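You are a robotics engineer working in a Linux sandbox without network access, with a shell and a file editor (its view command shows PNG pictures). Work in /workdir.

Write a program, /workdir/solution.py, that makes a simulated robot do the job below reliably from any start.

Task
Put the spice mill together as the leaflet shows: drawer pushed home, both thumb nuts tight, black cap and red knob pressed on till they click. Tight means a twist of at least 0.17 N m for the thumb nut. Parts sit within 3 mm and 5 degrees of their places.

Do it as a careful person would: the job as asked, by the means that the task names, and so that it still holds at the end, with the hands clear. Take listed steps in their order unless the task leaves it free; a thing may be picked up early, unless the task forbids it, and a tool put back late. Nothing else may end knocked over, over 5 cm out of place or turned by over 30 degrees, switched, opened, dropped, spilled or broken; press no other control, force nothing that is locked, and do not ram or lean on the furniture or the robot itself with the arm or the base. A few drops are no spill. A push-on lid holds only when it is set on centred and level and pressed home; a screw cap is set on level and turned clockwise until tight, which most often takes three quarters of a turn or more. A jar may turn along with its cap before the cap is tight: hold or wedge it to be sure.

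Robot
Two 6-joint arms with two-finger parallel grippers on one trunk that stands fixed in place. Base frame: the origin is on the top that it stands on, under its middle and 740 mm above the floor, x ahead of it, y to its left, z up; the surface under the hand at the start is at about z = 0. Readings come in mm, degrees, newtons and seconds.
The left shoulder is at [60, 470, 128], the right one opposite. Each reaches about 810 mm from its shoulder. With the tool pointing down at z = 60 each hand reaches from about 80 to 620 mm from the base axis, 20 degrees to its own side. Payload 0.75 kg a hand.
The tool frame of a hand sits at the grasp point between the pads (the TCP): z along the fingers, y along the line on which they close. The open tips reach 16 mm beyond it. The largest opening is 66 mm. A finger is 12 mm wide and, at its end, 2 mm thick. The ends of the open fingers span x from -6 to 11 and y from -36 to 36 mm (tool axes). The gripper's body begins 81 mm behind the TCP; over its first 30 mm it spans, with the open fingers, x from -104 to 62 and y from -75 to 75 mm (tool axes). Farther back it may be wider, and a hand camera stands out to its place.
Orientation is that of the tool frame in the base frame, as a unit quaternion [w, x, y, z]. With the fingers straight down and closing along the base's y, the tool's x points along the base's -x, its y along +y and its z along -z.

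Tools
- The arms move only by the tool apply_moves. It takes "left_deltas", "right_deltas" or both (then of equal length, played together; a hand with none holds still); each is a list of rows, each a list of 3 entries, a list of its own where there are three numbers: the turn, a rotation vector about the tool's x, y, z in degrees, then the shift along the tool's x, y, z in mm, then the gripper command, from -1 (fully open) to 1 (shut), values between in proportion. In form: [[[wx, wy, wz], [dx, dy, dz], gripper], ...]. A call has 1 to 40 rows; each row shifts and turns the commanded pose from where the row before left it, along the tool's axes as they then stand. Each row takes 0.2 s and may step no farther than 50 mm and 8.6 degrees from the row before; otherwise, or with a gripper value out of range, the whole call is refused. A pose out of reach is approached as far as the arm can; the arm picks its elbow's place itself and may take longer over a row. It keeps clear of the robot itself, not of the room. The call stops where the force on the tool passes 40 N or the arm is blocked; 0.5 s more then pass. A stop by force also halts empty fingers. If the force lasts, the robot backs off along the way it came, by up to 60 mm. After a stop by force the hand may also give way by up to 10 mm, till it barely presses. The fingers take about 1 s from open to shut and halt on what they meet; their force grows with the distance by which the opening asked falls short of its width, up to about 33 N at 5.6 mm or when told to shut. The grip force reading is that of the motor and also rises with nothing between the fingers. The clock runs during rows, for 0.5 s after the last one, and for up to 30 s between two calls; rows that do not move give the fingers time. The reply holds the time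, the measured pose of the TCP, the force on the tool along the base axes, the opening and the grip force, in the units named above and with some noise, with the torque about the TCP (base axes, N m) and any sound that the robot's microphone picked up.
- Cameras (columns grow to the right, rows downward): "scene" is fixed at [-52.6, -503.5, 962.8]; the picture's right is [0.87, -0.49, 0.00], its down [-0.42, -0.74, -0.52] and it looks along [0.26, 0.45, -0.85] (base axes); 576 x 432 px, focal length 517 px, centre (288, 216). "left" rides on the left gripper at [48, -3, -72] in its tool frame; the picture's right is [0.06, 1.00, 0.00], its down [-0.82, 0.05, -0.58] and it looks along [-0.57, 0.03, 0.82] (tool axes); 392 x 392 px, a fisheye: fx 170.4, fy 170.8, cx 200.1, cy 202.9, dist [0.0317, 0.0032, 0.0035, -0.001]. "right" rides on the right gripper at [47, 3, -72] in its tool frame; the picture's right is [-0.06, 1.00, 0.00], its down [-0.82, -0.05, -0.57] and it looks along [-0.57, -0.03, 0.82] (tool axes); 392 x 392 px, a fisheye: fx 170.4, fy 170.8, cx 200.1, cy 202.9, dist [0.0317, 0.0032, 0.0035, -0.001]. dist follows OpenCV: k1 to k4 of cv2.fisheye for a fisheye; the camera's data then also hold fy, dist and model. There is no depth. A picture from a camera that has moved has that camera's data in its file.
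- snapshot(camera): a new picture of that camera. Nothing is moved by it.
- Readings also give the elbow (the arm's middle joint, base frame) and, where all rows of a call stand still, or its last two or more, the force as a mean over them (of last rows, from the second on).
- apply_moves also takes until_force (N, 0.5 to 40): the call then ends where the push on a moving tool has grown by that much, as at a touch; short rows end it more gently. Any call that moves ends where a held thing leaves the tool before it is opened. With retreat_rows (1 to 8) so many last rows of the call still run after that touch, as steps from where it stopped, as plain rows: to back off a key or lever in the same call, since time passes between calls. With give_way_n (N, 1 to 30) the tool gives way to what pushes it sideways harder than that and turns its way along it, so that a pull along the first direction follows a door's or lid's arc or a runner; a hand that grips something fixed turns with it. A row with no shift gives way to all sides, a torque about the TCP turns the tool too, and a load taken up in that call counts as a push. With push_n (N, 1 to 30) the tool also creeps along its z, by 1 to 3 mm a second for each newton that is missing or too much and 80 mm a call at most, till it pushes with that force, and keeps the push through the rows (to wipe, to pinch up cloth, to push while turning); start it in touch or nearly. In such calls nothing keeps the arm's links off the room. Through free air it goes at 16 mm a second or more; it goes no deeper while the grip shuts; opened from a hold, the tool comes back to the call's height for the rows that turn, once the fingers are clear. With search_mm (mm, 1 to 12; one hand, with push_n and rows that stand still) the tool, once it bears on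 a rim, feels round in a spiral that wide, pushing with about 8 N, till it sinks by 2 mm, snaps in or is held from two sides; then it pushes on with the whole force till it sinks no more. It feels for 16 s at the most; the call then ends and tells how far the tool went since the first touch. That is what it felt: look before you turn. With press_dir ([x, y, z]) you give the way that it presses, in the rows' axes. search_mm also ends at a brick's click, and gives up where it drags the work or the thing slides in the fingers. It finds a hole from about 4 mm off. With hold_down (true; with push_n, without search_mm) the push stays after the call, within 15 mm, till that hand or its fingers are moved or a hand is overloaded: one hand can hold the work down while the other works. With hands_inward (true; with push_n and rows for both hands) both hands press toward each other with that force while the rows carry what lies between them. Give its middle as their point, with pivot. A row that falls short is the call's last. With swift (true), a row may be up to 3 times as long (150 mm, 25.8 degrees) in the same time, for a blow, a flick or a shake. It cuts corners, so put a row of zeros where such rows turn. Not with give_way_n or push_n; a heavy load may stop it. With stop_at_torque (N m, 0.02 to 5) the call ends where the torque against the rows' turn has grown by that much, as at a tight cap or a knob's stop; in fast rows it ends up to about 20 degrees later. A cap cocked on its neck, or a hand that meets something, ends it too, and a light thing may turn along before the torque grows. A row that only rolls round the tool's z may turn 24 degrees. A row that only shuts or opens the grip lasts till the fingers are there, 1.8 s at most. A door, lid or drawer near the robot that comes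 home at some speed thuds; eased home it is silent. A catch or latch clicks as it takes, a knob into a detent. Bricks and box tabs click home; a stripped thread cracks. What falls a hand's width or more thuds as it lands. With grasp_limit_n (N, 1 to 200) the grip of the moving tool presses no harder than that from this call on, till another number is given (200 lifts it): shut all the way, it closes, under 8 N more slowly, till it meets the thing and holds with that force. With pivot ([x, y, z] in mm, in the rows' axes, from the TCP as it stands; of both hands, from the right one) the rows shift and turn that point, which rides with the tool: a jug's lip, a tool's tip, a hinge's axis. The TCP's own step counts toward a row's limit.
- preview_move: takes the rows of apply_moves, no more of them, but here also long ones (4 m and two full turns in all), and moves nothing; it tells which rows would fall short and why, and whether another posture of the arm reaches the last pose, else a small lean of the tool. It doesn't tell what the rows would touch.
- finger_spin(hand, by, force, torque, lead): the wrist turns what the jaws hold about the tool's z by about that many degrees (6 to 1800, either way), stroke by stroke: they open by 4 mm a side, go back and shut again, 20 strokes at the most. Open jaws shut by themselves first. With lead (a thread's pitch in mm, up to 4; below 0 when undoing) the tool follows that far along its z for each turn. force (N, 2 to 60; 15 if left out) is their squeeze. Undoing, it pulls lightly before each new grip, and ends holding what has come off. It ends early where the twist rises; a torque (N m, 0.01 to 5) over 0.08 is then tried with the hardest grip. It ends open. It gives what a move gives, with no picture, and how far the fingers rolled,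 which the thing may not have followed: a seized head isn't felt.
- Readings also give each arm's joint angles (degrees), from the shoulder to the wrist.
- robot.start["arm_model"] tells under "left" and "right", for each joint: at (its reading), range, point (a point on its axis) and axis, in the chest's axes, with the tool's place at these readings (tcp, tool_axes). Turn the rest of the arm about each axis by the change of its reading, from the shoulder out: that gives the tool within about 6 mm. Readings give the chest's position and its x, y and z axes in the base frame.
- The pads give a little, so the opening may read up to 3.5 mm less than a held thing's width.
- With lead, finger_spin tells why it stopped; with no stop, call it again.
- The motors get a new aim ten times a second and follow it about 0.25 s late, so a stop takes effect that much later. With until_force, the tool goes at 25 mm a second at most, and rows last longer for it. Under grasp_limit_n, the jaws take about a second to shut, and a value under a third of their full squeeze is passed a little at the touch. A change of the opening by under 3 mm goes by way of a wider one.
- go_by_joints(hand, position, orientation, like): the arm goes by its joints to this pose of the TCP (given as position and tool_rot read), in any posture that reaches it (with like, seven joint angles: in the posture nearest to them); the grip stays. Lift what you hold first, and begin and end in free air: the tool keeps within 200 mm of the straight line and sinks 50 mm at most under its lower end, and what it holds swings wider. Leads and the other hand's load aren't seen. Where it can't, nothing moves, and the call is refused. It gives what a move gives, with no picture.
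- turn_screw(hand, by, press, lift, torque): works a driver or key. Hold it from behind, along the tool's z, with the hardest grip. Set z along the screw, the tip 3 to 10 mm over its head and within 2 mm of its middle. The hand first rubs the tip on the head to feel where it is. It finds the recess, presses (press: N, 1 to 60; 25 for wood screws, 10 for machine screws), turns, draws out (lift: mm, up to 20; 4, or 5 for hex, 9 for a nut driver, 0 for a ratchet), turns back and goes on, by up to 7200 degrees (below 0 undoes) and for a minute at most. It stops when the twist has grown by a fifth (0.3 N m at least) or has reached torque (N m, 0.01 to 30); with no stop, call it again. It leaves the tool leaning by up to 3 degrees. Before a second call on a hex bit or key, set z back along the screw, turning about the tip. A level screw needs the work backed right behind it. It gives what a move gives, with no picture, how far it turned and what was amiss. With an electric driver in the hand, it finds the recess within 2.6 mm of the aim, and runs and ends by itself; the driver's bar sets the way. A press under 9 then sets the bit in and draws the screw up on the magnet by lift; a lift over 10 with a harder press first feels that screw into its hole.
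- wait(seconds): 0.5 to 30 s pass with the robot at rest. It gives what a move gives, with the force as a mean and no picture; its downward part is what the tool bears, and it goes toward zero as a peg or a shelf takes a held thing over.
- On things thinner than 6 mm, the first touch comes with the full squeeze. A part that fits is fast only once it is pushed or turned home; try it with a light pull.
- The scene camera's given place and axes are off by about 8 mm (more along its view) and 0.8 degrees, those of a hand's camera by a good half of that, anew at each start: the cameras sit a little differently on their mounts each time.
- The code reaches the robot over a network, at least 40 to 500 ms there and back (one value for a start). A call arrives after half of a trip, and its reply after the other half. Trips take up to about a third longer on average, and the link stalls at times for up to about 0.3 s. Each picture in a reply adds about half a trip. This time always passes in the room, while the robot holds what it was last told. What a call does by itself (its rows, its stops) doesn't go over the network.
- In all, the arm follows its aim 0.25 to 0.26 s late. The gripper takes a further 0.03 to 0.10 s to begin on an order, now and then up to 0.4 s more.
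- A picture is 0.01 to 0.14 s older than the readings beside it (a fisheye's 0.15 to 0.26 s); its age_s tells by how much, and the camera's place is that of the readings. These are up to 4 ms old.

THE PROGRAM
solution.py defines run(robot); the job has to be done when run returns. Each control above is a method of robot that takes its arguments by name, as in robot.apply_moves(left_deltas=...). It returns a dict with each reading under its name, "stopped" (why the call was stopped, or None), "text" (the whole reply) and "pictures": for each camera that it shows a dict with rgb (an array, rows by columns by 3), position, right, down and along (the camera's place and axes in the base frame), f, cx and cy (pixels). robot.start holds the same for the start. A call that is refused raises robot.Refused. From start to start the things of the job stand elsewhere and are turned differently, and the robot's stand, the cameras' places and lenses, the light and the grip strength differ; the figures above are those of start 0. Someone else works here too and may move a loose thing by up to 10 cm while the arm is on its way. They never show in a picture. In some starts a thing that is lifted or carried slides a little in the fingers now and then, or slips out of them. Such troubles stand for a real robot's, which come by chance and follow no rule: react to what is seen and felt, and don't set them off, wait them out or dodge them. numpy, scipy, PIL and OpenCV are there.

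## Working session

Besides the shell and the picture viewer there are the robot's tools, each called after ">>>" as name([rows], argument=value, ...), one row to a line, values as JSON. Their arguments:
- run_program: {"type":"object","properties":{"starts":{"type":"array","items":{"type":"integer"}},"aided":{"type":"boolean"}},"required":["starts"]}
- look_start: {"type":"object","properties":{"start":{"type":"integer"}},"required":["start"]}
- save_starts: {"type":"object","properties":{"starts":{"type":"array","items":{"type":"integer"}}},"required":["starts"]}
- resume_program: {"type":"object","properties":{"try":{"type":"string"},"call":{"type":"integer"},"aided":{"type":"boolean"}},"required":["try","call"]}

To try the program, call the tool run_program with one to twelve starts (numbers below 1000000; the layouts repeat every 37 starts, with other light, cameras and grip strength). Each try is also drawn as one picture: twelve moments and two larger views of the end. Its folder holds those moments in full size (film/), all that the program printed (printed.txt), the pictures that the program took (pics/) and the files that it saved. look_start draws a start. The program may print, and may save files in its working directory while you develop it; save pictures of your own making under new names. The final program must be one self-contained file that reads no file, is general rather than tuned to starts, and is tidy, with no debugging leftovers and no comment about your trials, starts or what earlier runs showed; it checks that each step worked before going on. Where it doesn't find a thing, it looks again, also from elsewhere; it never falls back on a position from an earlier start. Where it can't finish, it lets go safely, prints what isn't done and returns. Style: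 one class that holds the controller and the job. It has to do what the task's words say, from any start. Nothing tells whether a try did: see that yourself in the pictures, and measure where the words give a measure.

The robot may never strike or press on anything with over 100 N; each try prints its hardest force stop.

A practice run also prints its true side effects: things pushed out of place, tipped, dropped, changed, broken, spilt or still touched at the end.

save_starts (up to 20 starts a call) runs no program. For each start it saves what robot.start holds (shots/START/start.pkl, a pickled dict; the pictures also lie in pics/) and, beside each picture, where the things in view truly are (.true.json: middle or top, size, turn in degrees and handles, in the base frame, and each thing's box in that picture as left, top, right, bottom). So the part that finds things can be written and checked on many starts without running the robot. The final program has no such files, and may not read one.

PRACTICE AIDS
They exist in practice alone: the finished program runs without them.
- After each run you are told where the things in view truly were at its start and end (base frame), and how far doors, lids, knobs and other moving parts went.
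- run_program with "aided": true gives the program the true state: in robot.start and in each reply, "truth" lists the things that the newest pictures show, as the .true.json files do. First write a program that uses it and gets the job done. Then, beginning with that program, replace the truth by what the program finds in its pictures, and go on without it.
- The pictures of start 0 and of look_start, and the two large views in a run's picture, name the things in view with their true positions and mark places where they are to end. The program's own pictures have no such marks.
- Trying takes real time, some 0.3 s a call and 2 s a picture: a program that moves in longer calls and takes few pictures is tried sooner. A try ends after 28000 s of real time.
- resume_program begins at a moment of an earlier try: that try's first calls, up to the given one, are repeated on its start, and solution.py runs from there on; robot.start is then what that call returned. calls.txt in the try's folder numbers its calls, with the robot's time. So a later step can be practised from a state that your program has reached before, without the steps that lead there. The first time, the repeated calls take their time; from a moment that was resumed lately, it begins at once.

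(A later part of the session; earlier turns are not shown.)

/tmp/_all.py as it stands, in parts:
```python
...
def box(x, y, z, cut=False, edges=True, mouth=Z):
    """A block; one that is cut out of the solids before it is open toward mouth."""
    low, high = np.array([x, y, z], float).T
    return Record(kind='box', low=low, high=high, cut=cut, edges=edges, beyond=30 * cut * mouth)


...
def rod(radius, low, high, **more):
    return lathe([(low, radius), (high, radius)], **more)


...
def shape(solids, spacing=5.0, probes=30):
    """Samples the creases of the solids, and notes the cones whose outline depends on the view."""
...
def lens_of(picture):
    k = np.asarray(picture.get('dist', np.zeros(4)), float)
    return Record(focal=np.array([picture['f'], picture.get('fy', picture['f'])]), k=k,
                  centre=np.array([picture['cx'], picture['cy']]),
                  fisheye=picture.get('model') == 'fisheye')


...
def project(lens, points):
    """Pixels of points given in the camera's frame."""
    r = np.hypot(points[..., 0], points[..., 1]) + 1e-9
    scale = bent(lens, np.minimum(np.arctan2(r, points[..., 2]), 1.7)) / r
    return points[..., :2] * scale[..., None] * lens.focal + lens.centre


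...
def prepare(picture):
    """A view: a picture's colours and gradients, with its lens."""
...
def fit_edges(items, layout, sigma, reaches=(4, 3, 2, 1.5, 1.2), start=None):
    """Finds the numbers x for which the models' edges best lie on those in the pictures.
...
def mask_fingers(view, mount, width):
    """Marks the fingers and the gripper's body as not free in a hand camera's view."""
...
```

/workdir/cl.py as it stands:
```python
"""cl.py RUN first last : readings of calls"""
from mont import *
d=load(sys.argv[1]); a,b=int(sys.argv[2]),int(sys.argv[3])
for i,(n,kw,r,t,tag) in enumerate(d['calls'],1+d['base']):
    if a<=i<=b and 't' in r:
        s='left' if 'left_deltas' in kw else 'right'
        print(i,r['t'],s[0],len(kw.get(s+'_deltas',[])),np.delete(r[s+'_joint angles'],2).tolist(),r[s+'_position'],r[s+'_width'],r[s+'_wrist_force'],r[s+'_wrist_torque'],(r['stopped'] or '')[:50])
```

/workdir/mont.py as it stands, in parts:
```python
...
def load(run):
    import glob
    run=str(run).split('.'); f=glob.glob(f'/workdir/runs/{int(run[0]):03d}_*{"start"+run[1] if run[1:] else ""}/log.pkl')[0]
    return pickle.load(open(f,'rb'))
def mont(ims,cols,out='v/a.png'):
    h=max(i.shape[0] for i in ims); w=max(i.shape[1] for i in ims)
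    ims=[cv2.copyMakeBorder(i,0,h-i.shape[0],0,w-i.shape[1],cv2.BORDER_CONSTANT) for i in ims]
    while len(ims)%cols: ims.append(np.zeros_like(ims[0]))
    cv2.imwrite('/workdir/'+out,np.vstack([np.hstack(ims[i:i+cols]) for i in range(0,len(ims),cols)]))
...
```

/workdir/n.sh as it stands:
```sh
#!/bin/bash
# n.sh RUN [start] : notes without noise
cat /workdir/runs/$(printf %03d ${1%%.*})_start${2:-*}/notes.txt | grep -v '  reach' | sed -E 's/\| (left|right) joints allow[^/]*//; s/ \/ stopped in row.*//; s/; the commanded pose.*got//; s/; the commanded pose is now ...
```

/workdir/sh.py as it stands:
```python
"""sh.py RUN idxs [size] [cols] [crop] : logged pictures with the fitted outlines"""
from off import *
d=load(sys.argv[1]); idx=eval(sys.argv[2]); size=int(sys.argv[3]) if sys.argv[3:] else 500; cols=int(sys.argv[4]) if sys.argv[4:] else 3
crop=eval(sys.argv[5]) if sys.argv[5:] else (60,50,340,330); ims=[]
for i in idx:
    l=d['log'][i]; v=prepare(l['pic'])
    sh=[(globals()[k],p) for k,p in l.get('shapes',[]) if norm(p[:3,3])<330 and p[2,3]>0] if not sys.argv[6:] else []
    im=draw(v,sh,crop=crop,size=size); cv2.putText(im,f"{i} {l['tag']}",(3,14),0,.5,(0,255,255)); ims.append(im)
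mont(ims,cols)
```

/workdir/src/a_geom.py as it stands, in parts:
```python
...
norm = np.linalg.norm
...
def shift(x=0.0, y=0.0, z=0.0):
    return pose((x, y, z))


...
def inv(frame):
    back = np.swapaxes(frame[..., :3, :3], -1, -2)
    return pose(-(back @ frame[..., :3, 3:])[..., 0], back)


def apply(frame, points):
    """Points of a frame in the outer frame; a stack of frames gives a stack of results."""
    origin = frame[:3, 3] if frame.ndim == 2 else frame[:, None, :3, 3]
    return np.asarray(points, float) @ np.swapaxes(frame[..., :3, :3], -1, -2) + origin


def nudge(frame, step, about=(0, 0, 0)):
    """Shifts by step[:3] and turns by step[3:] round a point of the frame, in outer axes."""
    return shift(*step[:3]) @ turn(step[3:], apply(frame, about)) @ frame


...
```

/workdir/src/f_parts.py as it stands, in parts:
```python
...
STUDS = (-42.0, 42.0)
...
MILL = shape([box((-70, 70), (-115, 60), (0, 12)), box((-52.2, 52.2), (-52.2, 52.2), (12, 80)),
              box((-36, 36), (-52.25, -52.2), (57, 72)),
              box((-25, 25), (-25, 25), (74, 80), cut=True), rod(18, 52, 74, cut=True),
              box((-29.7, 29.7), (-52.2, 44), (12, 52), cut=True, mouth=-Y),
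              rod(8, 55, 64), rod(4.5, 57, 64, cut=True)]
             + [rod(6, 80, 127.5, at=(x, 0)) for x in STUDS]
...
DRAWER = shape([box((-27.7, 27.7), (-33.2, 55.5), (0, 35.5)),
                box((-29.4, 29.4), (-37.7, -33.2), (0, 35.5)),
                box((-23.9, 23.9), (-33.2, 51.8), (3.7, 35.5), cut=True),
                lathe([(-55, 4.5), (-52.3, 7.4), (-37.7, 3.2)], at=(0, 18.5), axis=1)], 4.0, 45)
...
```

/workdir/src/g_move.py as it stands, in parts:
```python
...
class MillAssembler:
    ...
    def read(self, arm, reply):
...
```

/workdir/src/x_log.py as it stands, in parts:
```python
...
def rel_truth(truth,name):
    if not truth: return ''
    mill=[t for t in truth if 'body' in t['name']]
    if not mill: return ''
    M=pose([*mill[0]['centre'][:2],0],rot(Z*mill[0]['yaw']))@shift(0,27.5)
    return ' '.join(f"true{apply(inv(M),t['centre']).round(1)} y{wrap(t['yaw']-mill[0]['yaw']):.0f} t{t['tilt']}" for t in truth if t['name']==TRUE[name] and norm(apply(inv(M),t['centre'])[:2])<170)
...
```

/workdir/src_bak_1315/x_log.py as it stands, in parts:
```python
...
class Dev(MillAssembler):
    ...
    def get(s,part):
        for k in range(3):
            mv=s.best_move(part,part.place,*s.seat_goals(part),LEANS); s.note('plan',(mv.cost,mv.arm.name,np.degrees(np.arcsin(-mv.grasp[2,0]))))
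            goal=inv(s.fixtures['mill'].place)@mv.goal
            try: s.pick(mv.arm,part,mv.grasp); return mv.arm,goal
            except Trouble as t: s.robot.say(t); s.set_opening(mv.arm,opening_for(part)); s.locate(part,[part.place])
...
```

>>> run_program(starts=[0,3], aided=true)

```text
start 0: the program ran to its end; ended at 824 s after 650 calls; force stops 0; side effects: none; picture: runs/032_start0/film.png
truly, at the start (base frame, mm): spice mill body middle [285.0, 80.0, 74.0], turned -90.0 degrees; mill drawer middle [398.0, 452.0, 35.0], turned -89.0 degrees; ring burr middle [203.0, 471.0, 30.0], turned 139.0 degrees; burr spindle middle [365.0, 300.0, 67.0], turned -90.0 degrees; copper hopper middle [393.0, 205.0, 23.0], turned -131.0 degrees; mill bridge middle [305.0, 413.0, 29.0], turned -90.0 degrees; spacer collar middle [334.0, -34.0, 9.0], turned -78.0 degrees; mill crank middle [187.0, -205.0, 21.0], turned 46.0 degrees; thumb nut middle [148.0, 27.0, 7.0], turned -177.0 degrees; thumb nut middle [210.0, -335.0, 7.0], turned -109.0 degrees; spindle cap middle [381.0, -36.0, 8.0], turned -38.0 degrees; crank knob middle [415.0, -173.0, 18.0], turned -148.0 degrees; spice mill leaflet middle [557.0, 169.0, 133.0], turned -91.0 degrees; mill works board middle [290.0, 370.0, 12.0], turned -90.0 degrees; mill crank board middle [266.0, -180.0, 5.0], turned -98.0 degrees
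truly, at the end (base frame, mm): spice mill body middle [285.0, 80.0, 74.0], turned -90.0 degrees; mill drawer middle [296.0, 79.0, 33.0], turned -90.0 degrees; ring burr middle [203.0, 471.0, 30.0], turned 139.0 degrees; burr spindle middle [365.0, 300.0, 67.0], turned -90.0 degrees; copper hopper middle [393.0, 205.0, 23.0], turned -131.0 degrees; mill bridge middle [305.0, 413.0, 29.0], turned -90.0 degrees; spacer collar middle [334.0, -34.0, 9.0], turned -78.0 degrees; mill crank middle [187.0, -205.0, 21.0], turned 46.0 degrees; thumb nut middle [148.0, 27.0, 7.0], turned -177.0 degrees; thumb nut middle [302.0, -362.0, 7.0], turned -109.0 degrees; spindle cap middle [381.0, -36.0, 8.0], turned -38.0 degrees; crank knob middle [415.0, -173.0, 18.0], turned -148.0 degrees; mill works board middle [290.0, 370.0, 12.0], turned -90.0 degrees; shipping label middle [195.0, 670.0, 75.0], turned -90.0 degrees; label feeder middle [221.0, 670.0, 38.0], turned -90.0 degrees; mill crank board middle [266.0, -180.0, 5.0], turned -98.0 degrees
Stopped, because the drawer does not go home.
Not done: drawer, ring burr, spindle, hopper, bridge, thumb nut, thumb nut, spacer, crank, red knob, black cap.

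start 3: the program ran to its end; ended at 699 s after 483 calls; force stops 0; side effects: none; picture: runs/032_start3/film.png
truly, at the start (base frame, mm): spice mill body middle [335.0, 35.0, 74.0], turned 151.0 degrees; mill drawer middle [205.0, 299.0, 35.0], turned -117.0 degrees; ring burr middle [493.0, 428.0, 13.0], turned -117.0 degrees; burr spindle middle [350.0, 216.0, 67.0], turned -95.0 degrees; copper hopper middle [228.0, 449.0, 23.0], turned -2.0 degrees; mill bridge middle [300.0, 334.0, 29.0], turned -95.0 degrees; spacer collar middle [180.0, -135.0, 9.0], turned -168.0 degrees; mill crank middle [444.0, -324.0, 17.0], turned -22.0 degrees; thumb nut middle [336.0, -221.0, 17.0], turned -152.0 degrees; thumb nut middle [272.0, -390.0, 7.0], turned -161.0 degrees; spindle cap middle [312.0, -133.0, 8.0], turned -166.0 degrees; crank knob middle [200.0, -175.0, 18.0], turned 9.0 degrees; mill crank board middle [340.0, -260.0, 5.0], turned -90.0 degrees; spice mill leaflet middle [595.0, 123.0, 133.0], turned -87.0 degrees; mill works board middle [281.0, 293.0, 12.0], turned -95.0 degrees
truly, at the end (base frame, mm): spice mill body middle [335.0, 34.0, 74.0], turned 150.0 degrees; mill drawer middle [330.0, 24.0, 33.0], turned 150.0 degrees; ring burr middle [493.0, 428.0, 13.0], turned -117.0 degrees; burr spindle middle [350.0, 216.0, 67.0], turned -95.0 degrees; copper hopper middle [228.0, 449.0, 23.0], turned -2.0 degrees; mill bridge middle [300.0, 334.0, 29.0], turned -95.0 degrees; spacer collar middle [180.0, -135.0, 9.0], turned -168.0 degrees; mill crank middle [444.0, -324.0, 17.0], turned -22.0 degrees; thumb nut middle [336.0, -221.0, 17.0], turned -152.0 degrees; thumb nut middle [272.0, -390.0, 7.0], turned -161.0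 degrees; spindle cap middle [312.0, -133.0, 8.0], turned -166.0 degrees; crank knob middle [200.0, -175.0, 18.0], turned 9.0 degrees; label feeder middle [271.0, 620.0, 38.0], turned -90.0 degrees; mill works board middle [281.0, 293.0, 12.0], turned -95.0 degrees; mill crank board middle [340.0, -260.0, 5.0], turned -90.0 degrees
Stopped, because the drawer does not go home.
Not done: drawer, ring burr, spindle, hopper, bridge, thumb nut, thumb nut, spacer, crank, red knob, black cap.
```

```bash
cd /workdir && ./n.sh 32 0 | sed -n '/CHECKPOINT 0/,$p' | head -40; ./n.sh 32 0 | tail -2;  ./n.sh 32 3 | sed -n '/CHECKPOINT 0/,$p' | head -30; ./n.sh 32 3 | tail -2
```

```text
CHECKPOINT 0 87
===== drawer
87 p39 151s plan 0.74 left True 10.00
90 p40 160s drawer check 0.38 @[407.4 449.9 35.6] t0.5 err[ 9. -2. 1.] T0 y-1
94 p41 164s drawer check 0.39 @[407.4 449.8 35.9] t0.4 err[ 9. -2. 1.] T0 y-1
95 p41 165s close_in [ 0.39 -1.34 0.95]
97 p42 166s drawer check 0.36 @[407.3 449.8 35.9] t0.4 err[ 9. -2. 1.] T0 y-1
98 p42 168s drawer shut 54.70 @[407.3 449.8 35.9] t0.4 err[ 9. -2. 1.] T0 y-1
100 p43 169s drawer held 0.36 held[ 3.9 0. 10.7] ax[-10.1 0.2] 
102 p44 175s drawer measure 0.39 0.36 [ -0.64 -16.72 35.14] [-0.09 0.52 0.38] held[ 3.9 -0. 10.6] ax[-10.1 0.2] true[ -2. -124.5 69. ] y0 t2
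109 p45 183s drawer measure 0.36 0.43 [ 0.67 -1.14 1.45] [ 0.55 -0.92 -0.84] held[ 3.9 0.1 10.4] ax[-9.7 0.5] true[ 0. -110.5 35. ] y-1 t2
116 p46 190s drawer measure 0.35 0.44 [ 0.72 -1.04 1.47] [ 0.31 -0.22 -0.16] held[ 4. 0.1 10.4] ax[-9.4 0.5] true[ 1. -110.5 35. ] y0 t2
118 p47 192s drawer measure 0.31 0.46 [-0.18 -0.72 0.66] [ 1.93 0.08 -0.17] held[ 3.9 0.2 10.1] ax[-7.8 0.4] true[ 0. -95.5 34. ] y0 t1
120 p48 194s drawer measure 0.21 0.47 [ 0.64 -2.28 4.65] [3.08 0.09 0.76] held[3.3 0.7 8.9] ax[-4.4 0.2] true[ 1. -70.5 33. ] y1 t0
124 p49 198s drawer inspect 0.35 [-0.12 -1.18 1.41 -0.6 0.22 0.08] true[ 1. -70.5 33. ] y1 t0
124 p49 198s stance 0.95 left [-0. 0.34 -0.94] [-0. -0.94 -0.34]
131 p50 209s pushed [ 9.42 -4.08 -0.55] [-9.1 9.2 1.3]
136 p51 214s drawer inspect 0.28 [ 0.36 -3.61 1.21 -0.59 0.18 0.11] true[ 1. -16.5 33. ] y0 t0
136 p51 214s stance 1.10 left [-0. 0.34 -0.94] [-0. -0.94 -0.34]
146 p52 227s pushed [ 8.64 -4.78 -0.62] [-10. 8.2 0.8]
151 p53 232s drawer inspect 0.28 [ 0.57 -5.3 1.55 -2.22 -0.17 -0.56] true[ 1. -16.5 33. ] y0 t0
151 p53 232s stance 0.95 left [-0. 0.34 -0.94] [-0. -0.94 -0.34]
158 p54 241s pushed [ 7.86 -5.92 -0.04] [-10.3 8. 0.9]
163 p55 246s drawer inspect 0.26 [ 0.97 -5.83 2.16 -1.87 -0.47 -1.07] true[ 1. -16.5 33. ] y0 t0
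163 p55 246s stance 0.95 left [-0. 0.34 -0.94] [-0. -0.94 -0.34]
170 p56 255s pushed [ 7.38 -4.23 1.11] [-11. 10.1 4.4]
175 p57 260s drawer inspect 0.26 [ 0.65 -6.01 2.02 -2.45 -0.43 -0.37] true[ 0. -16.5 33. ] y0 t0
175 p57 260s stance 0.95 left [-0. 0.34 -0.94] [-0. -0.94 -0.34]
185 p58 273s pushed [ 8.42 -6.06 0.68] [-13.9 14.9 4.2]
190 p59 278s drawer inspect 0.28 [ 0.59 -4.97 1.3 -2.33 -0.53 -0.71] true[ 1. -16.5 33. ] y0 t0
190 p59 278s TROUBLE the drawer does not go home
===== drawer
192 p59 281s stance 0.99 left [-0. 0.34 -0.94] [ 0. -0.94 -0.34]
199 p60 290s pushed [ 8.05 -3.4 0.8 ] [-7.9 9.4 -0.8]
204 p61 295s drawer inspect 0.26 [ 0.62 -5.83 1.88 -2.43 -0.05 -0.68] true[ 1. -16.5 33. ] y0 t0
204 p61 295s stance 0.95 left [-0. 0.34 -0.94] [ 0. -0.94 -0.34]
211 p62 304s pushed [ 8.01 -4.56 0.77] [-7.3 8.2 1.2]
216 p63 309s drawer inspect 0.26 [ 0.15 -4.12 0.54 -2.1 -0.14 -0.86] true[ 1. -16.5 33. ] y0 t0
216 p63 309s stance 0.94 left [-0. 0.34 -0.94] [ 0. -0.94 -0.34]
229 p64 325s pushed [ 8.29 -5.07 0.91] [-9.8 9.2 1.9]
649 p129 820s TROUBLE the drawer does not go home
END t 823.7 cpu 57 real 646 in calls 587
CHECKPOINT 0 107
===== drawer
107 p49 211s plan 2.18 left True 10.00
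110 p50 219s drawer check 0.35 @[203.7 302.1 35.5] t1.1 err[-1. 3. 1.] T0 y-0
114 p51 223s drawer check 0.34 @[204.4 302.3 35.8] t0.9 err[-1. 3. 1.] T0 y-0
115 p51 225s close_in [0.01 1.03 1.1 ]
117 p52 226s drawer check 0.35 @[204. 302.1 35.7] t0.8 err[-1. 3. 1.] T0 y-0
118 p52 227s drawer shut 54.80 @[204. 302.1 35.7] t0.8 err[-1. 3. 1.] T0 y-0
120 p53 229s drawer held 0.35 held[ 3.3 0.2 10.7] ax[-10.1 0.1] 
122 p54 234s drawer measure 0.38 0.34 [ -1.83 -12.57 39.38] [ 0.05 -0.44 -1.06] held[ 3.6 0.2 10.2] ax[-10. 0.2] true[ -1.4 -119.8 73. ] y-1 t2
129 p55 242s drawer measure 0.38 0.45 [-0.73 -1.46 1.83] [0.84 0.63 0.56] held[ 3.6 0.1 10. ] ax[-9. 0.2] true[ -1. -110.3 35. ] y0 t2
133 p56 246s drawer measure 0.38 0.45 [ 0.11 -1.03 1.28] [ 1.03 -0.16 0.52] held[3.6 0.1 9.9] ax[-8.1 0.2] true[ -0.1 -109.9 34. ] y0 t1
135 p57 248s drawer measure 0.36 0.42 [-1.16 -0.89 0.82] [ 1.29 -0. -0.32] held[3.7 0.1 9.9] ax[-6.9 0.3] true[ -1.2 -93.4 34. ] y-1 t1
137 p58 250s drawer measure 0.32 0.44 [ -1.23 -13.88 2.18] [-1.08 -0.37 -0.43] held[ 3.9 0.1 10. ] ax[-7.3 0.6] true[ -1.4 -68.3 33. ] y0 t0
138 p58 252s TROUBLE the drawer does not go into its slot
===== drawer
142 p59 256s drawer measure 0.14 0.35 [-1.27 -4.17 42.98] [-10.81 1.85 0.54] held[-1.5 -0.4 10.3] ax[-18.9 -0.1] true[ -3.4 -116.3 70. ] y0 t32
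149 p60 264s drawer measure 0.24 0.42 [-1.67 -0.98 -0.27] [ 1.2 -0.62 -0.35] held[-0.1 0.1 11.2] ax[-17.4 0.1] true[ -1.7 -113.1 33. ] y0 t0
156 p61 272s drawer measure 0.23 0.43 [ 0.44 -0.44 0.96] [ 0.31 -0.16 0.22] held[-0.2 0.1 11.4] ax[-17.2 0.3] true[ 0. -112.1 34. ] y0 t1
158 p62 274s drawer measure 0.38 0.40 [ -1.91 -12.59 -0.92] [2.19 0.05 0.06] held[ 3.6 0.1 10.4] ax[-15. 0.2] true[ -2.5 -105.5 33. ] y0 t0
159 p62 276s TROUBLE the drawer does not go into its slot
===== drawer
163 p63 280s drawer measure 0.17 0.35 [ 0.37 -15.13 40.83] [-3.24 -0.07 0.17] held[-0.1 -0.3 5.8] ax[-18.2 0.4] true[ -0.3 -126. 64. ] y0 t21
173 p64 292s drawer measure 0.12 0.38 [-2.53 -8.59 -1.08] [ 1.71 -0.42 0.02] held[ 0.6 -0.2 5.1] ax[-16.1 0.5] true[ -3.8 -117.6 33. ] y0 t15
181 p65 300s drawer measure 0.14 0.34 [-0.36 -0.99 3.22] [-0.24 1.39 0.31] held[ 0.8 -0.3 3.3] ax[-16.4 -0.5] true[ -0.6 -109. 35. ] y0 t13
191 p66 312s drawer measure 0.14 0.34 [-1.53 -1.26 2.95] [-0.15 0.43 -0.05] held[ 0.8 -0.3 3.2] ax[-16.5 -0.8] true[ -1.9 -108.6 35. ] y-1 t13
193 p67 314s drawer measure 0.14 0.35 [ -3.62 -16.78 2.62] [-0.12 0.45 0.27] held[ 1. -0.3 2.6] ax[-16.2 -1. ] true[ -3.3 -108.2 35. ] y0 t13
194 p67 315s TROUBLE the drawer does not go into its slot
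===== drawer
208 p69 334s drawer first 0.74 @[130. -54.1 22.6] t1.5 err[3. 3. 5.] T0 y-0
482 p121 694s TROUBLE the drawer does not go home
END t 699.0 cpu 66 real 613 in calls 545
```

```bash
cd /workdir && cat mont.py | head -20; python3 sh.py 32.0 "[44,46,48,49,50,51]" 520 3 "(40,20,360,340)"
```

```text
import sys,pickle,cv2,numpy as np
def load(run):
    import glob
    run=str(run).split('.'); f=glob.glob(f'/workdir/runs/{int(run[0]):03d}_*{"start"+run[1] if run[1:] else ""}/log.pkl')[0]
    return pickle.load(open(f,'rb'))
def mont(ims,cols,out='v/a.png'):
    h=max(i.shape[0] for i in ims); w=max(i.shape[1] for i in ims)
    ims=[cv2.copyMakeBorder(i,0,h-i.shape[0],0,w-i.shape[1],cv2.BORDER_CONSTANT) for i in ims]
    while len(ims)%cols: ims.append(np.zeros_like(ims[0]))
    cv2.imwrite('/workdir/'+out,np.vstack([np.hstack(ims[i:i+cols]) for i in range(0,len(ims),cols)]))
if __name__=='__main__':
    d=load(sys.argv[1]); idx=eval(sys.argv[2]); sc=float(sys.argv[3]); cols=int(sys.argv[4])
    crop=eval(sys.argv[5]) if len(sys.argv)>5 else None
    ims=[]
    for i in idx:
        im=d['log'][i]['pic']['rgb'][:,:,::-1]
        if crop: im=im[crop[1]:crop[3],crop[0]:crop[2]]
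        im=cv2.resize(im,None,fx=sc,fy=sc,interpolation=cv2.INTER_CUBIC)
        cv2.putText(im,f"{i} {d['log'][i]['tag']}",(3,14),0,0.5,(0,255,255),1); ims.append(im)
    mont(ims,cols)
```

View /workdir/v/a.png

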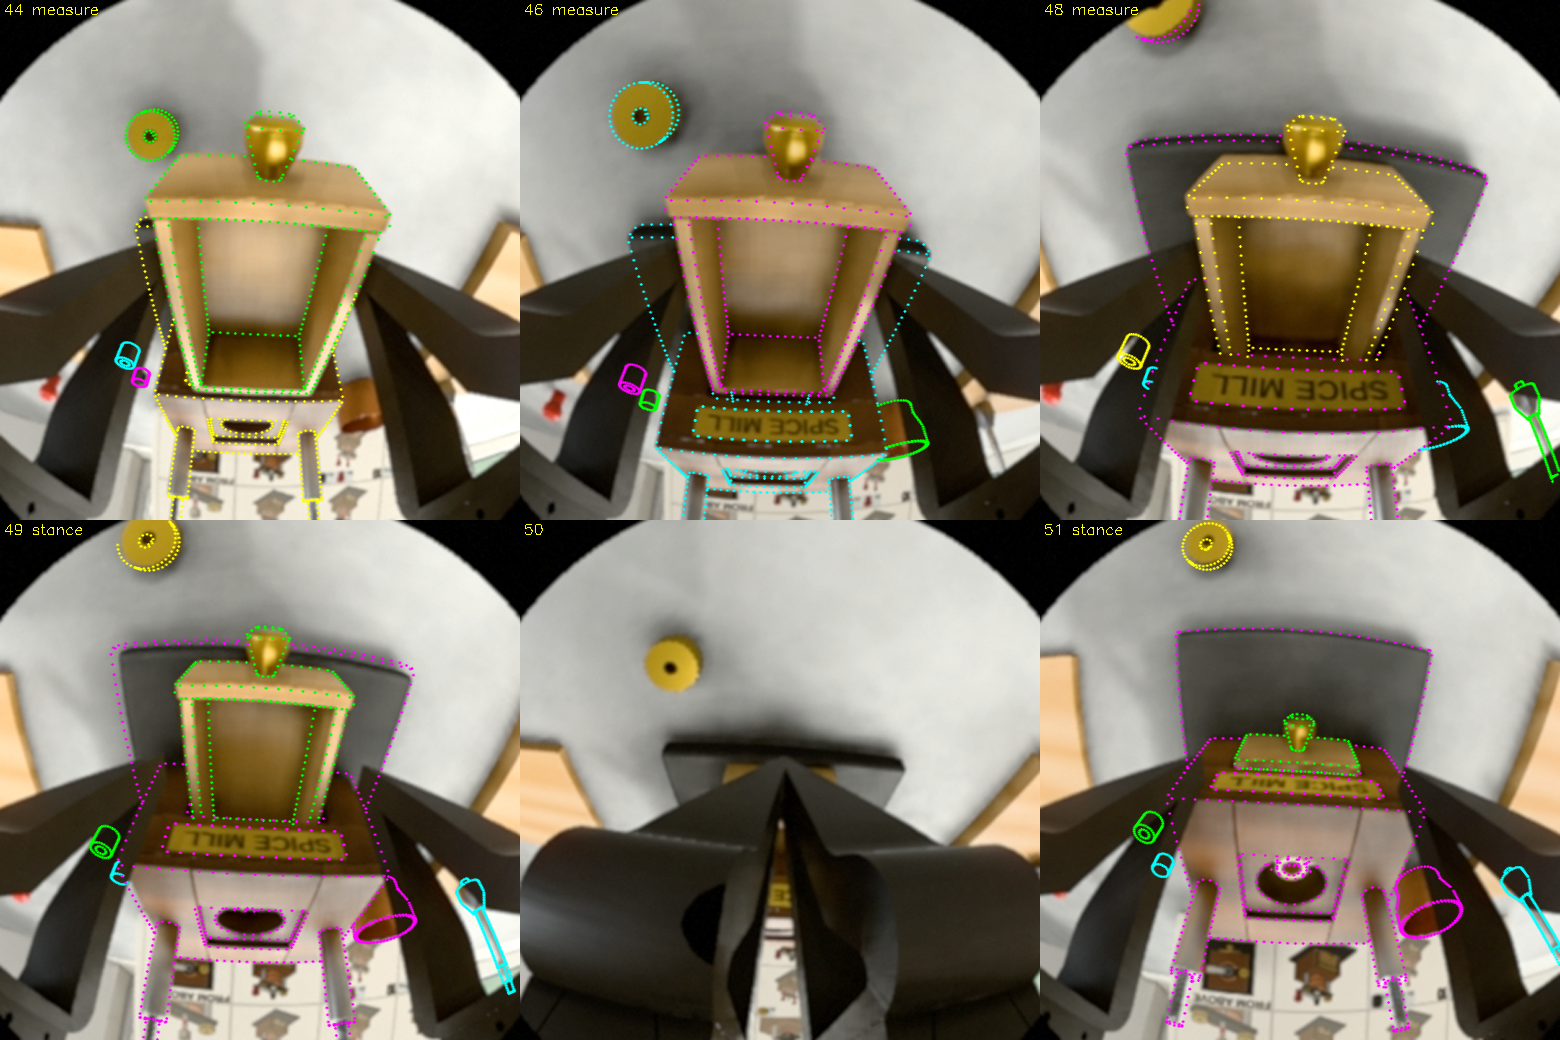

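```bash
cd /workdir && cat > q2.py <<'EOF'
from off import *
found=[]
for run in ['32.0','32.3','20.2','20.5','20.10','20.13','20.14','20.19','20.23','20.25']:
    d=load(run)
    for i,l in enumerate(d['log'][:48]):
        for k,p in l.get('shapes',[]):
            if k=='MILL':
                eye=inv(p)[:3,3]; s=apply(p,(0,-52,30)); px=project(lens_of(l['pic']),s)
                if eye[1]<-110 and abs(eye[0])<0.9*(-52-eye[1]) and 60<px[0]<330 and 30<px[1]<320: found.append((norm(s),run,i,eye.round(),px.round()))
found.sort(key=lambda f:f[0])
for f in found[:12]: print(f)
ims=[]
for _,run,i,eye,px in found[:6]:
    l=load(run)['log'][i]; v=prepare(l['pic']); c=(int(px[0]-55),int(px[1]-45),int(px[0]+55),int(px[1]+45))
    im=cv2.resize((v.rgb[max(c[1],0):c[3],max(c[0],0):c[2],::-1]**.5*255).astype(np.uint8),None,fx=4.7,fy=4.7,interpolation=cv2.INTER_CUBIC)[::-1,::-1].copy(); cv2.putText(im,f'{run} {i}',(3,14),0,.5,(0,255,255)); ims.append(im)
mont(ims,3)
EOF
python3 q2.py
```

```text
(np.float64(134.01270541329768), '32.0', 47, array([   4., -159.,  111.]), array([196., 234.]))
(np.float64(147.53181011369074), '32.0', 46, array([   5., -174.,  113.]), array([196., 244.]))
(np.float64(148.04381558938724), '32.0', 45, array([   3., -175.,  112.]), array([197., 243.]))
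(np.float64(179.76971967638198), '32.0', 44, array([   5., -188.,  147.]), array([194., 223.]))
(np.float64(189.58490923509143), '32.0', 28, array([  40., -207.,  132.]), array([301., 241.]))
(np.float64(280.7644918125331), '20.19', 27, array([-114., -296.,  111.]), array([205., 243.]))
(np.float64(307.37579939190687), '32.3', 26, array([  95., -238.,  255.]), array([186., 226.]))
(np.float64(310.92854773047287), '20.10', 26, array([ 132., -307.,  149.]), array([263., 222.]))
(np.float64(328.4887224692503), '20.23', 20, array([-175., -284.,  183.]), array([204., 282.]))
(np.float64(337.98830060451155), '20.10', 22, array([ -44., -298.,  257.]), array([102., 211.]))
(np.float64(363.80257375576593), '20.13', 23, array([  18., -342.,  248.]), array([257., 248.]))
(np.float64(376.8317694987552), '20.10', 21, array([ 161., -363.,  168.]), array([175., 305.]))
```

View /workdir/v/a.png

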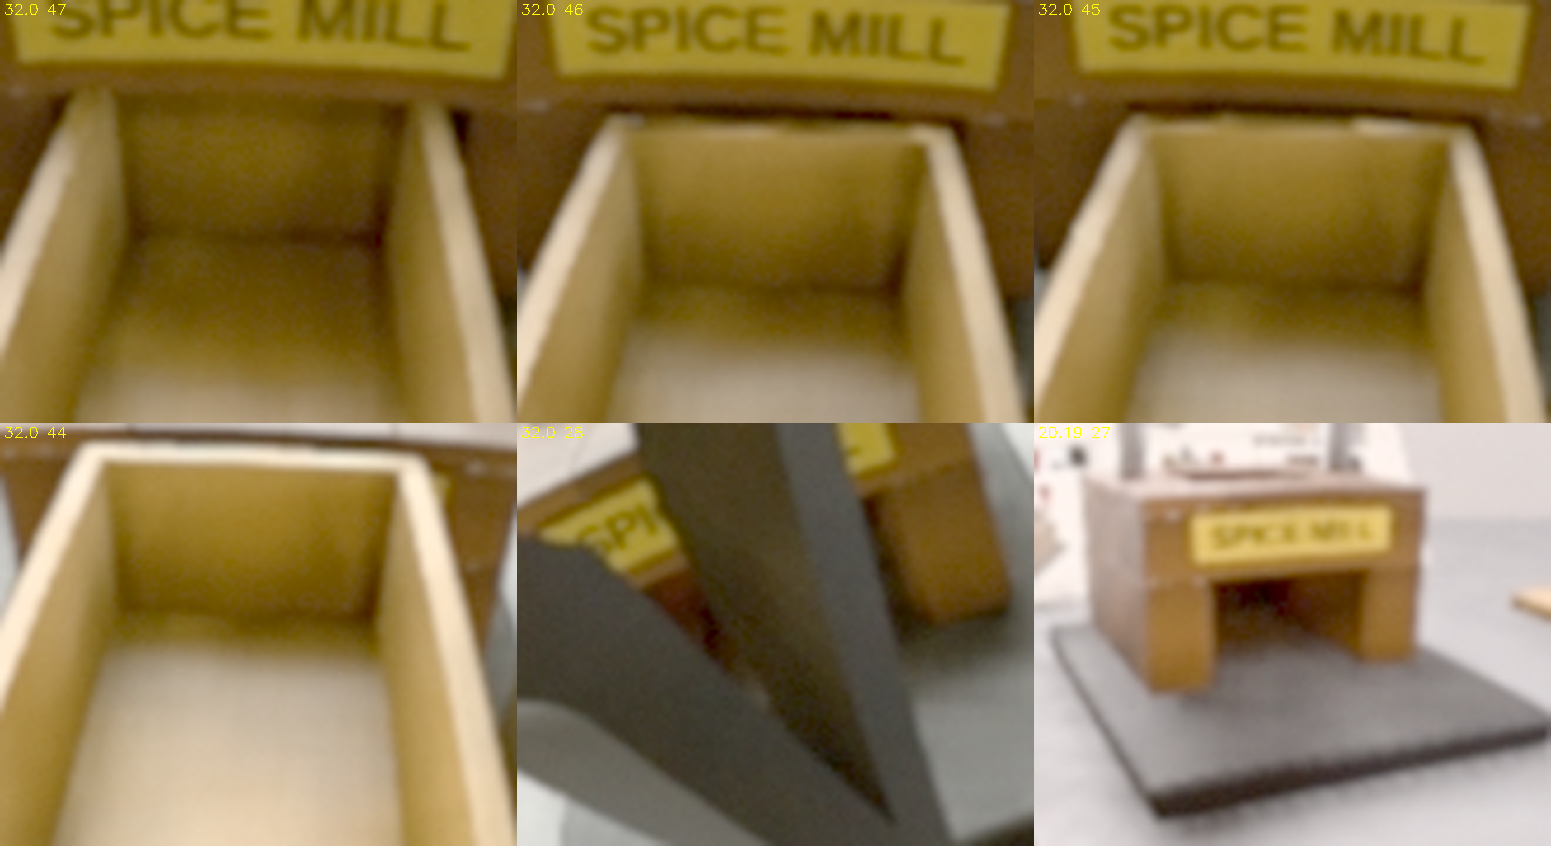

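```bash
cd /workdir && cat > q3.py <<'EOF'
from off import *
from scipy.optimize import minimize
def mill(p):
    zt,sw,zl,fy,bx,by,px,py,top=p
    return shape([box((-px, px), (py, 60), (0, zt)), box((-bx, bx), (fy, by), (zt, top)),
              box((-36, 36), (fy-.05, fy), (57, 72)),
              box((-25, 25), (-25, 25), (74, top), cut=True), rod(18, 52, 74, cut=True),
              box((-sw, sw), (fy, 44), (zt, zl), cut=True, mouth=-Y),
              rod(8, 55, 64), rod(4.5, 57, 64, cut=True)]
             + [rod(6, top, 127.5, at=(x, 0)) for x in STUDS]
             + [rod(3, 127.5, 148, at=(x, 0)) for x in STUDS], 5.0, 45)
V=[]
for run in ['32.0','32.3','20.2','20.5','20.10','20.13','20.14','20.19','20.23','20.25']:
    d=load(run)
    for i,l in enumerate(d['log'][:42]):
        for k,p in l.get('shapes',[]):
            if k=='MILL':
                s=apply(p,(0,-20,40)); px=project(lens_of(l['pic']),s)
                if norm(s)<300 and 60<px[0]<330 and 40<px[1]<300:
                    v=prepare(l['pic']); mask_fingers(v,l['mount'],l['read'][l['cam']+'_width']); V.append([v,p,norm(s)])
V.sort(key=lambda v:v[2]); V=V[:24]; print(len(V),[round(v[2]) for v in V])
p=np.array([14,29.7,52,-52.2,52.2,52.2,70,-115,80.])
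def total(p,upd=False):
    f=mill(p); t=0
    for v in V:
        r=fit_edges([(v[0],f,())],lambda x:[nudge(v[1],x,f.middle)],(8,8,8,3,3,3),(4,3,2,1.5,1.2) if upd else (1.5,1.2))
        if upd: v[1]=nudge(v[1],r.x,f.middle)
        t+=r.score
    return t/len(V)
total(p,True); print(total(p,True))
names='zt sw zl fy bx by px py top'.split()
for k,n in enumerate(names):
    ds=np.arange(-3,3.1,1.0); sc=[total(p+np.eye(9)[k]*d) for d in ds]; print(n,p[k],(np.array(sc)*1000).round(1)); p[k]+=ds[np.argmax(sc)]; total(p,True)
print(p)
EOF
python3 q3.py
```

```text
19 [197, 205, 209, 212, 212, 221, 223, 227, 230, 231, 231, 233, 235, 245, 255, 259, 270, 276, 299]
0.3807739787564461
zt 14.0 [397.4 406.3 396.8 380.  367.6 359.4 343.4]
sw 29.7 [403.4 403.6 403.8 403.7 404.  404.3 403.8]
zl 52.0 [402.9 403.1 403.6 404.2 404.8 405.5 406.2]
fy -52.2 [393.1 404.4 409.9 407.8 401.7 393.8 388.9]
bx 52.2 [372.5 385.1 399.2 410.  401.  382.3 367.8]
by 52.2 [379.2 392.4 395.5 410.1 409.8 396.8 387. ]
px 70.0 [382.4 391.8 406.4 410.  402.1 390.7 374.7]
py -115.0 [412.8 412.6 412.6 410.  404.1 399.4 393.7]
top 80.0 [366.1 388.5 407.5 412.6 397.7 375.3 367.1]
[  12.    31.7   55.   -53.2   52.2   52.2   70.  -118.    80. ]
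```

```bash
cd /workdir && python3 - <<'EOF'
s=open('q3.py').read()
s=s.replace("zt,sw,zl,fy,bx,by,px,py,top=p","zt,sw,zl,fy,bx,by,px,py,top,zb,ry,zj=p").replace("box((-px, px), (py, 60), (0, zt)), box((-bx, bx), (fy, by), (zt, top))","box((-px, px), (py, ry), (zb, zt)), box((-bx, bx), (fy, by), (zj, top))").replace("(zt, zl), cut","(zj, zl), cut")
s=s.replace("[:42]","[:70]").replace("V=V[:24]","V=V[::max(1,len(V)//30)]")
s=s[:s.index("p=np.array([14")]+s[s.index("def total"):s.index("total(p,True); print")]+'''
names='zt sw zl fy bx by px py top zb ry zj'.split()
for p in ([12,29.7,52,-52.2,52.2,52.2,70,-115,80.,0,60,12.01],[15,29.7,52,-52.2,52.2,52.2,68,-113,80.,3,58,15.01]):
  p=np.array(p); total(p,True); print(total(p,True))
  for k in (11,0,9,6,7,10,0,1,2):
    ds=np.arange(-3,3.1,1.0); sc=[total(p+np.eye(12)[k]*d) for d in ds]; print(names[k],p[k],(np.array(sc)*1000).round(1)); p[k]+=ds[np.argmax(sc)]; total(p,True)
  print(p)
'''
open('q3.py','w').write(s)
EOF
python3 q3.py
```

```text
49 [134, 146, 149, 155, 156, 160, 170, 171, 175, 177, 177, 177, 177, 177, 177, 177, 177, 178, 178, 178, 179, 179, 179, 185, 185, 188, 197, 199, 200, 204, 205, 208, 209, 212, 212, 221, 223, 227, 230, 231, 231, 233, 235, 245, 255, 259, 270, 276, 299]
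0.35926534244495206
zj 12.01 [369.4 368.8 366.8 361.4 363.1 363.5 362.4]
zt 12.0 [336.5 356.1 361.4 370.3 366.1 354.4 344.8]
zb 0.0 [353.2 356.5 364.1 370.3 371.8 372.7 372.2]
px 70.0 [347.9 354.5 363.4 372.4 361.9 347.  338.6]
py -115.0 [362.4 358.9 370.3 372.4 366.9 360.5 355.3]
ry 60.0 [368.1 369.4 372.3 372.6 371.7 369.8 367.3]
zt 12.0 [337.  358.7 367.  372.6 371.4 364.9 357.6]
sw 29.7 [373.2 372.6 372.5 372.5 374.6 373.2 371.2]
zl 52.0 [374.1 372.6 373.6 374.7 370.9 369.2 369.5]
[  12.     30.7    52.    -52.2    52.2    52.2    70.   -115.     80.      2.     60.      9.01]
0.34543191087554664
zj 15.01 [352.  349.1 347.5 344.9 345.9 341.4 339. ]
zt 15.0 [328.  347.8 353.2 351.7 341.3 334.9 330.6]
zb 3.0 [350.5 354.2 357.5 354.5 349.9 345.7 344.3]
px 68.0 [335.2 336.9 345.4 357.2 356.3 350.1 344.5]
py -113.0 [346.1 356.9 360.5 357.2 349.7 340.4 342.7]
ry 58.0 [355.2 355.  356.5 359.4 361.  360.5 357.2]
zt 14.0 [333.7 336.4 354.1 360.8 359.3 348.7 339.5]
sw 29.7 [360.4 359.7 359.8 360.8 362.3 359.3 358.2]
zl 52.0 [361.3 359.2 360.3 362.3 358.7 356.8 356.7]
[  14.     30.7    52.    -52.2    52.2    52.2    68.   -114.     80.      2.     59.     12.01]
```

```bash
cd /workdir && cat > q4.py <<'EOF'
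from off import *
for run in ('32.0','32.3'):
    d=load(run); out=[]
    for i,l in enumerate(d['log']):
        if i<49 or 'shapes' not in l or l['read'][l['cam']+'_width']<60: continue
        t=rel_truth(l['truth'],'drawer'); sh=dict(l['shapes'])
        if '-16.' not in t: continue
        v=prepare(l['pic']); mask_fingers(v,l['mount'],l['read'][l['cam']+'_width']); M=sh['MILL']; seat=shift(0,-17,15)
        r=fit_edges([(v,MILL,[(DRAWER,M@seat)])],lambda x:[nudge(M,x,MILL.middle)],(5,5,5,2,2,2)); M=nudge(M,r.x,MILL.middle)
        f=fit_edges([(v,DRAWER,[(MILL,M)])],lambda x:[M@nudge(seat,x)],(1,30,1,1.5,1.5,5),(2,1.5,1.2,1.2))
        out.append(np.r_[r.score,f.score,f.x])
    out=np.array(out); print(run,len(out),out.mean(0),out.std(0))
EOF
python3 q4.py; python3 cl.py 32.3 133 138; python3 cl.py 32.0 126 133
```

```text
32.0 40 [ 0.41  0.28  0.79 -3.75  0.65 -1.08 -0.3  -0.65] [0.01 0.02 0.15 0.42 0.15 0.3  0.19 0.28]
32.3 7 [ 0.45  0.28 -0.51 -2.42  0.02 -1.35 -0.2   0.1 ] [0.03 0.03 0.12 0.89 0.27 0.13 0.22 0.37]
134 247.7 l 5 [47.6, 28.7, 82.9, 4.8, 66.2, -79.7] [374.2, 102.9, 53.0] 54.8 [-7.2, 8.1, 3.6] [-0.22, 0.06, -0.08] 
136 250.2 l 8 [49.5, 29.8, 81.5, 6.2, 65.8, -78.1] [363.4, 83.6, 51.3] 54.8 [-4.9, 8.9, 6.3] [0.58, 0.13, -0.22] 
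138 252.3 l 6 [47.8, 27.5, 84.9, 4.8, 64.3, -78.4] [371.6, 104.0, 53.4] 54.8 [7.4, -9.1, 0.5] [-0.12, 0.21, 0.1] 
126 201.2 l 5 [83.6, 13.7, 103.6, -21.6, 64.6, 96.5] [170.3, 85.7, 79.2] 0.3 [0.1, -1.4, 3.5] [0.21, 0.08, 0.14] 
128 202.6 l 3 [80.7, 14.8, 106.8, -20.2, 58.0, 94.1] [182.0, 88.2, 54.9] 0.3 [-0.2, -1.7, 3.2] [0.22, -0.07, 0.06] 
129 203.8 l 3 [80.2, 15.2, 107.6, -20.7, 56.5, 93.5] [185.3, 89.4, 48.3] 0.3 [0.5, -1.7, 3.1] [0.21, 0.07, 0.12] 
130 204.8 l 2 [79.8, 16.2, 107.6, -21.1, 56.2, 93.2] [188.9, 90.5, 41.9] 0.3 [-0.9, -1.3, 3.9] [0.17, 0.04, 0.12] 
131 208.6 l 16 [72.1, 19.7, 103.1, -19.4, 55.0, 83.8] [241.4, 84.7, 36.6] 0.3 [-9.1, 9.2, 1.3] [0.1, -0.09, -0.02] 
132 209.4 r 0 [-1.8, -24.4, 106.1, 0.2, 97.0, -4.4] [291.8, -476.8, 269.2] 66.0 [1.3, -0.2, 0.3] [-0.04, -0.03, 0.03] 
133 210.8 l 4 [72.9, 16.5, 103.8, -19.5, 57.1, 84.8] [235.9, 89.4, 56.5] 0.3 [3.3, -9.5, -2.8] [-0.22, 0.05, 0.02] 
```

```bash
cd /workdir && ls runs/032_start0 runs/032_start0/film v; python3 -c "
from PIL import Image
print(Image.open('runs/032_start0/film.png').size)"; cat runs/032_start0/printed.txt | head
```

```text
runs/032_start0:
calls.txt
ck_0.pkl
film
film.png
log.pkl
notes.txt
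pics
printed.txt
solution.py

runs/032_start0/film:
00_0s.png
01_36s.png
02_78s.png
03_121s.png
04_151s.png
05_211s.png
06_262s.png
07_363s.png
08_448s.png
09_617s.png
10_721s.png
11_824s.png

v:
a.png
b.png
c.png
m0.png
m1.png
m2.png
(1280, 1000)
Stopped, because the drawer does not go home.
Not done: drawer, ring burr, spindle, hopper, bridge, thumb nut, thumb nut, spacer, crank, red knob, black cap.
```

View /workdir/runs/032_start0/film.png

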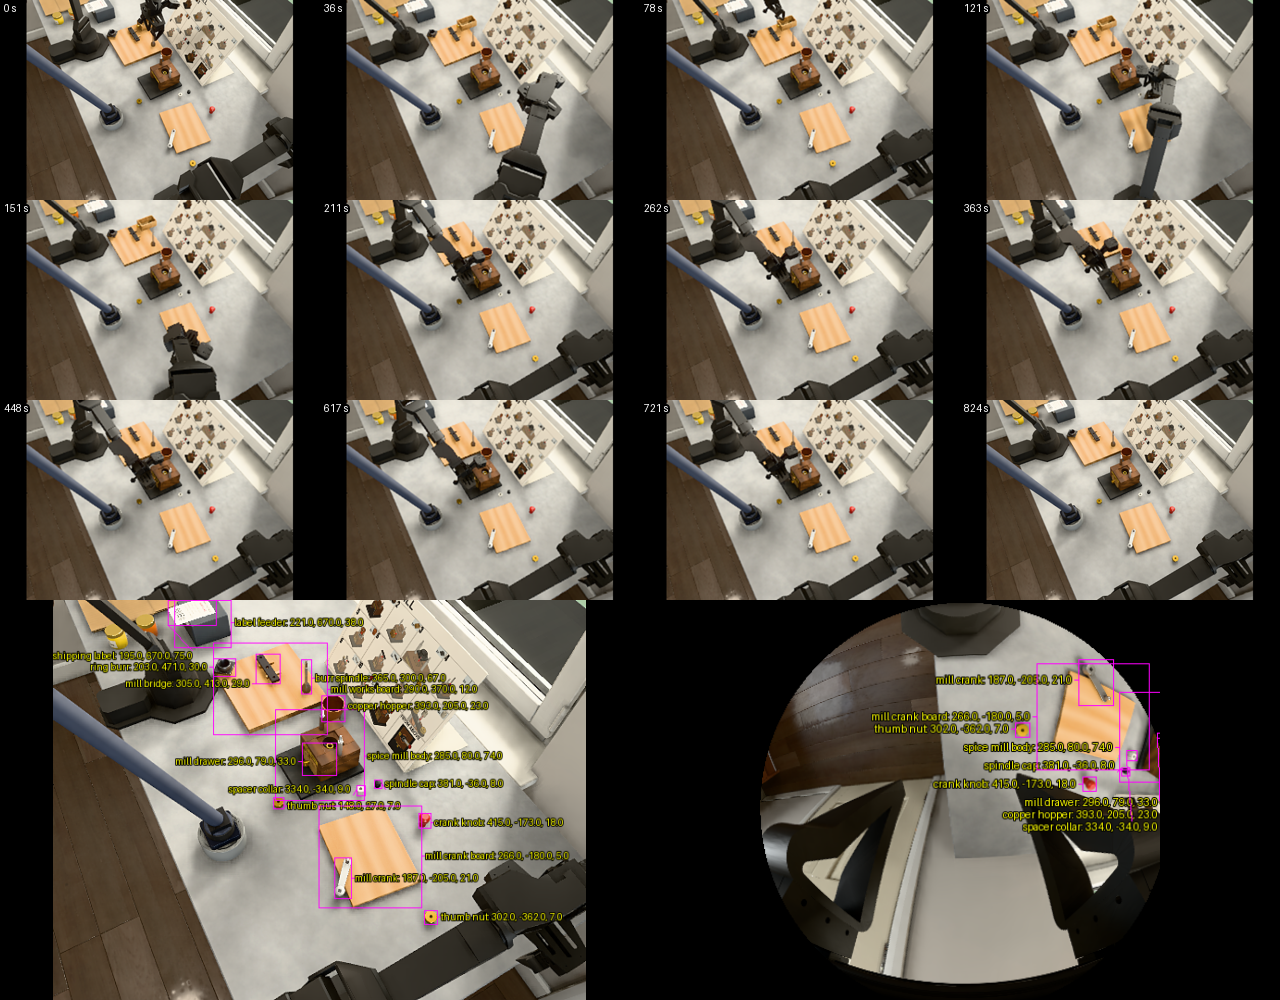

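```bash
cd /workdir && for r in runs/00[1-6]*; do echo $r $(ls $r/pics | wc -l) $(ls $r | tr '\n' ' '); done; python3 - <<'EOF'
from mont import *
for r in range(1,7):
    try:
        d=load(r); print(r,[(i,l['tag'],l['cam']) for i,l in enumerate(d['log'])][:30])
    except Exception as e: print(r,e)
EOF
```

```text
runs/003_start4 1 pics
runs/004_start0 0 calls.txt film.png printed.txt solution.py
runs/005_start0 0 calls.txt film.png log.pkl printed.txt solution.py
runs/006_start1 0 calls.txt film.png log.pkl printed.txt solution.py
1 list index out of range
2 list index out of range
3 list index out of range
4 list index out of range
5 [(0, 'leaf', 'left'), (1, 'leaf', 'left'), (2, 'leaf', 'left'), (3, 'leaf', 'left'), (4, 'leaf', 'left'), (5, 'leaf', 'left'), (6, 'mill', 'left'), (7, 'mill', 'left'), (8, 'mill', 'left'), (9, 'mill', 'left'), (10, 'mill', 'left'), (11, 'mill', 'left'), (12, 'mill', 'left'), (13, 'millfront', 'left'), (14, 'millfront', 'left'), (15, 'copper hopper', 'left'), (16, 'copper hopper', 'left'), (17, 'mill bridge', 'left'), (18, 'mill bridge', 'left'), (19, 'mill bridge', 'left'), (20, 'ring burr', 'left'), (21, 'ring burr', 'left'), (22, 'ring burr', 'left'), (23, 'mill drawer', 'left'), (24, 'mill drawer', 'left'), (25, 'mill drawer', 'left'), (26, 'spindle', 'left'), (27, 'spindle', 'left'), (28, 'spindle', 'left'), (29, 'thumb nut', 'right')]
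6 [(0, 'fing', 'right'), (1, 'fing', 'right'), (2, 'fing', 'right'), (3, 'fing', 'right'), (4, 'fing', 'right'), (5, 'fing', 'right'), (6, 'fing', 'left'), (7, 'fing', 'left'), (8, 'fing', 'left'), (9, 'fing', 'left'), (10, 'fing', 'left'), (11, 'fing', 'left'), (12, 'mill', 'left'), (13, 'mill', 'left'), (14, 'mill', 'left'), (15, 'mill', 'left'), (16, 'mill', 'left'), (17, 'mill', 'left'), (18, 'mill', 'left'), (19, 'mill', 'left'), (20, 'mill', 'left'), (21, 'mill', 'left'), (22, 'mill', 'left'), (23, 'mill', 'left'), (24, 'mill', 'left'), (25, 'millin', 'left'), (26, 'millfront', 'left'), (27, 'leaf', 'left'), (28, 'leaf', 'left'), (29, 'leaf', 'left')]ls: cannot access 'runs/004_start0/pics': No such file or directory
ls: cannot access 'runs/005_start0/pics': No such file or directory
ls: cannot access 'runs/006_start1/pics': No such file or directory
```

View /workdir/v/b.png

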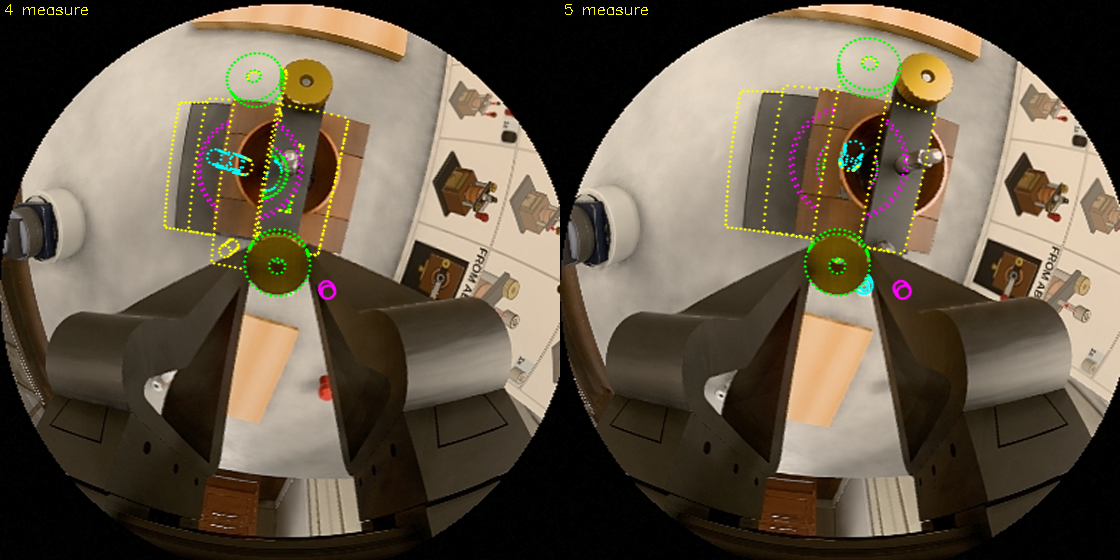

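```bash
cd /workdir && python3 - <<'EOF'
from mont import *
ims=[]
for r,i in [(5,3),(5,4),(5,5),(5,13),(5,14),(6,26)]:
    im=load(r)['log'][i]['pic']['rgb'][:,:,::-1][40:340,46:346][::-1,::-1]
    ims.append(cv2.resize(((im/255.)**.7*255).astype(np.uint8),None,fx=1.73,fy=1.73,interpolation=cv2.INTER_CUBIC))
mont(ims,3)
EOF
```

```text
(no output)
```

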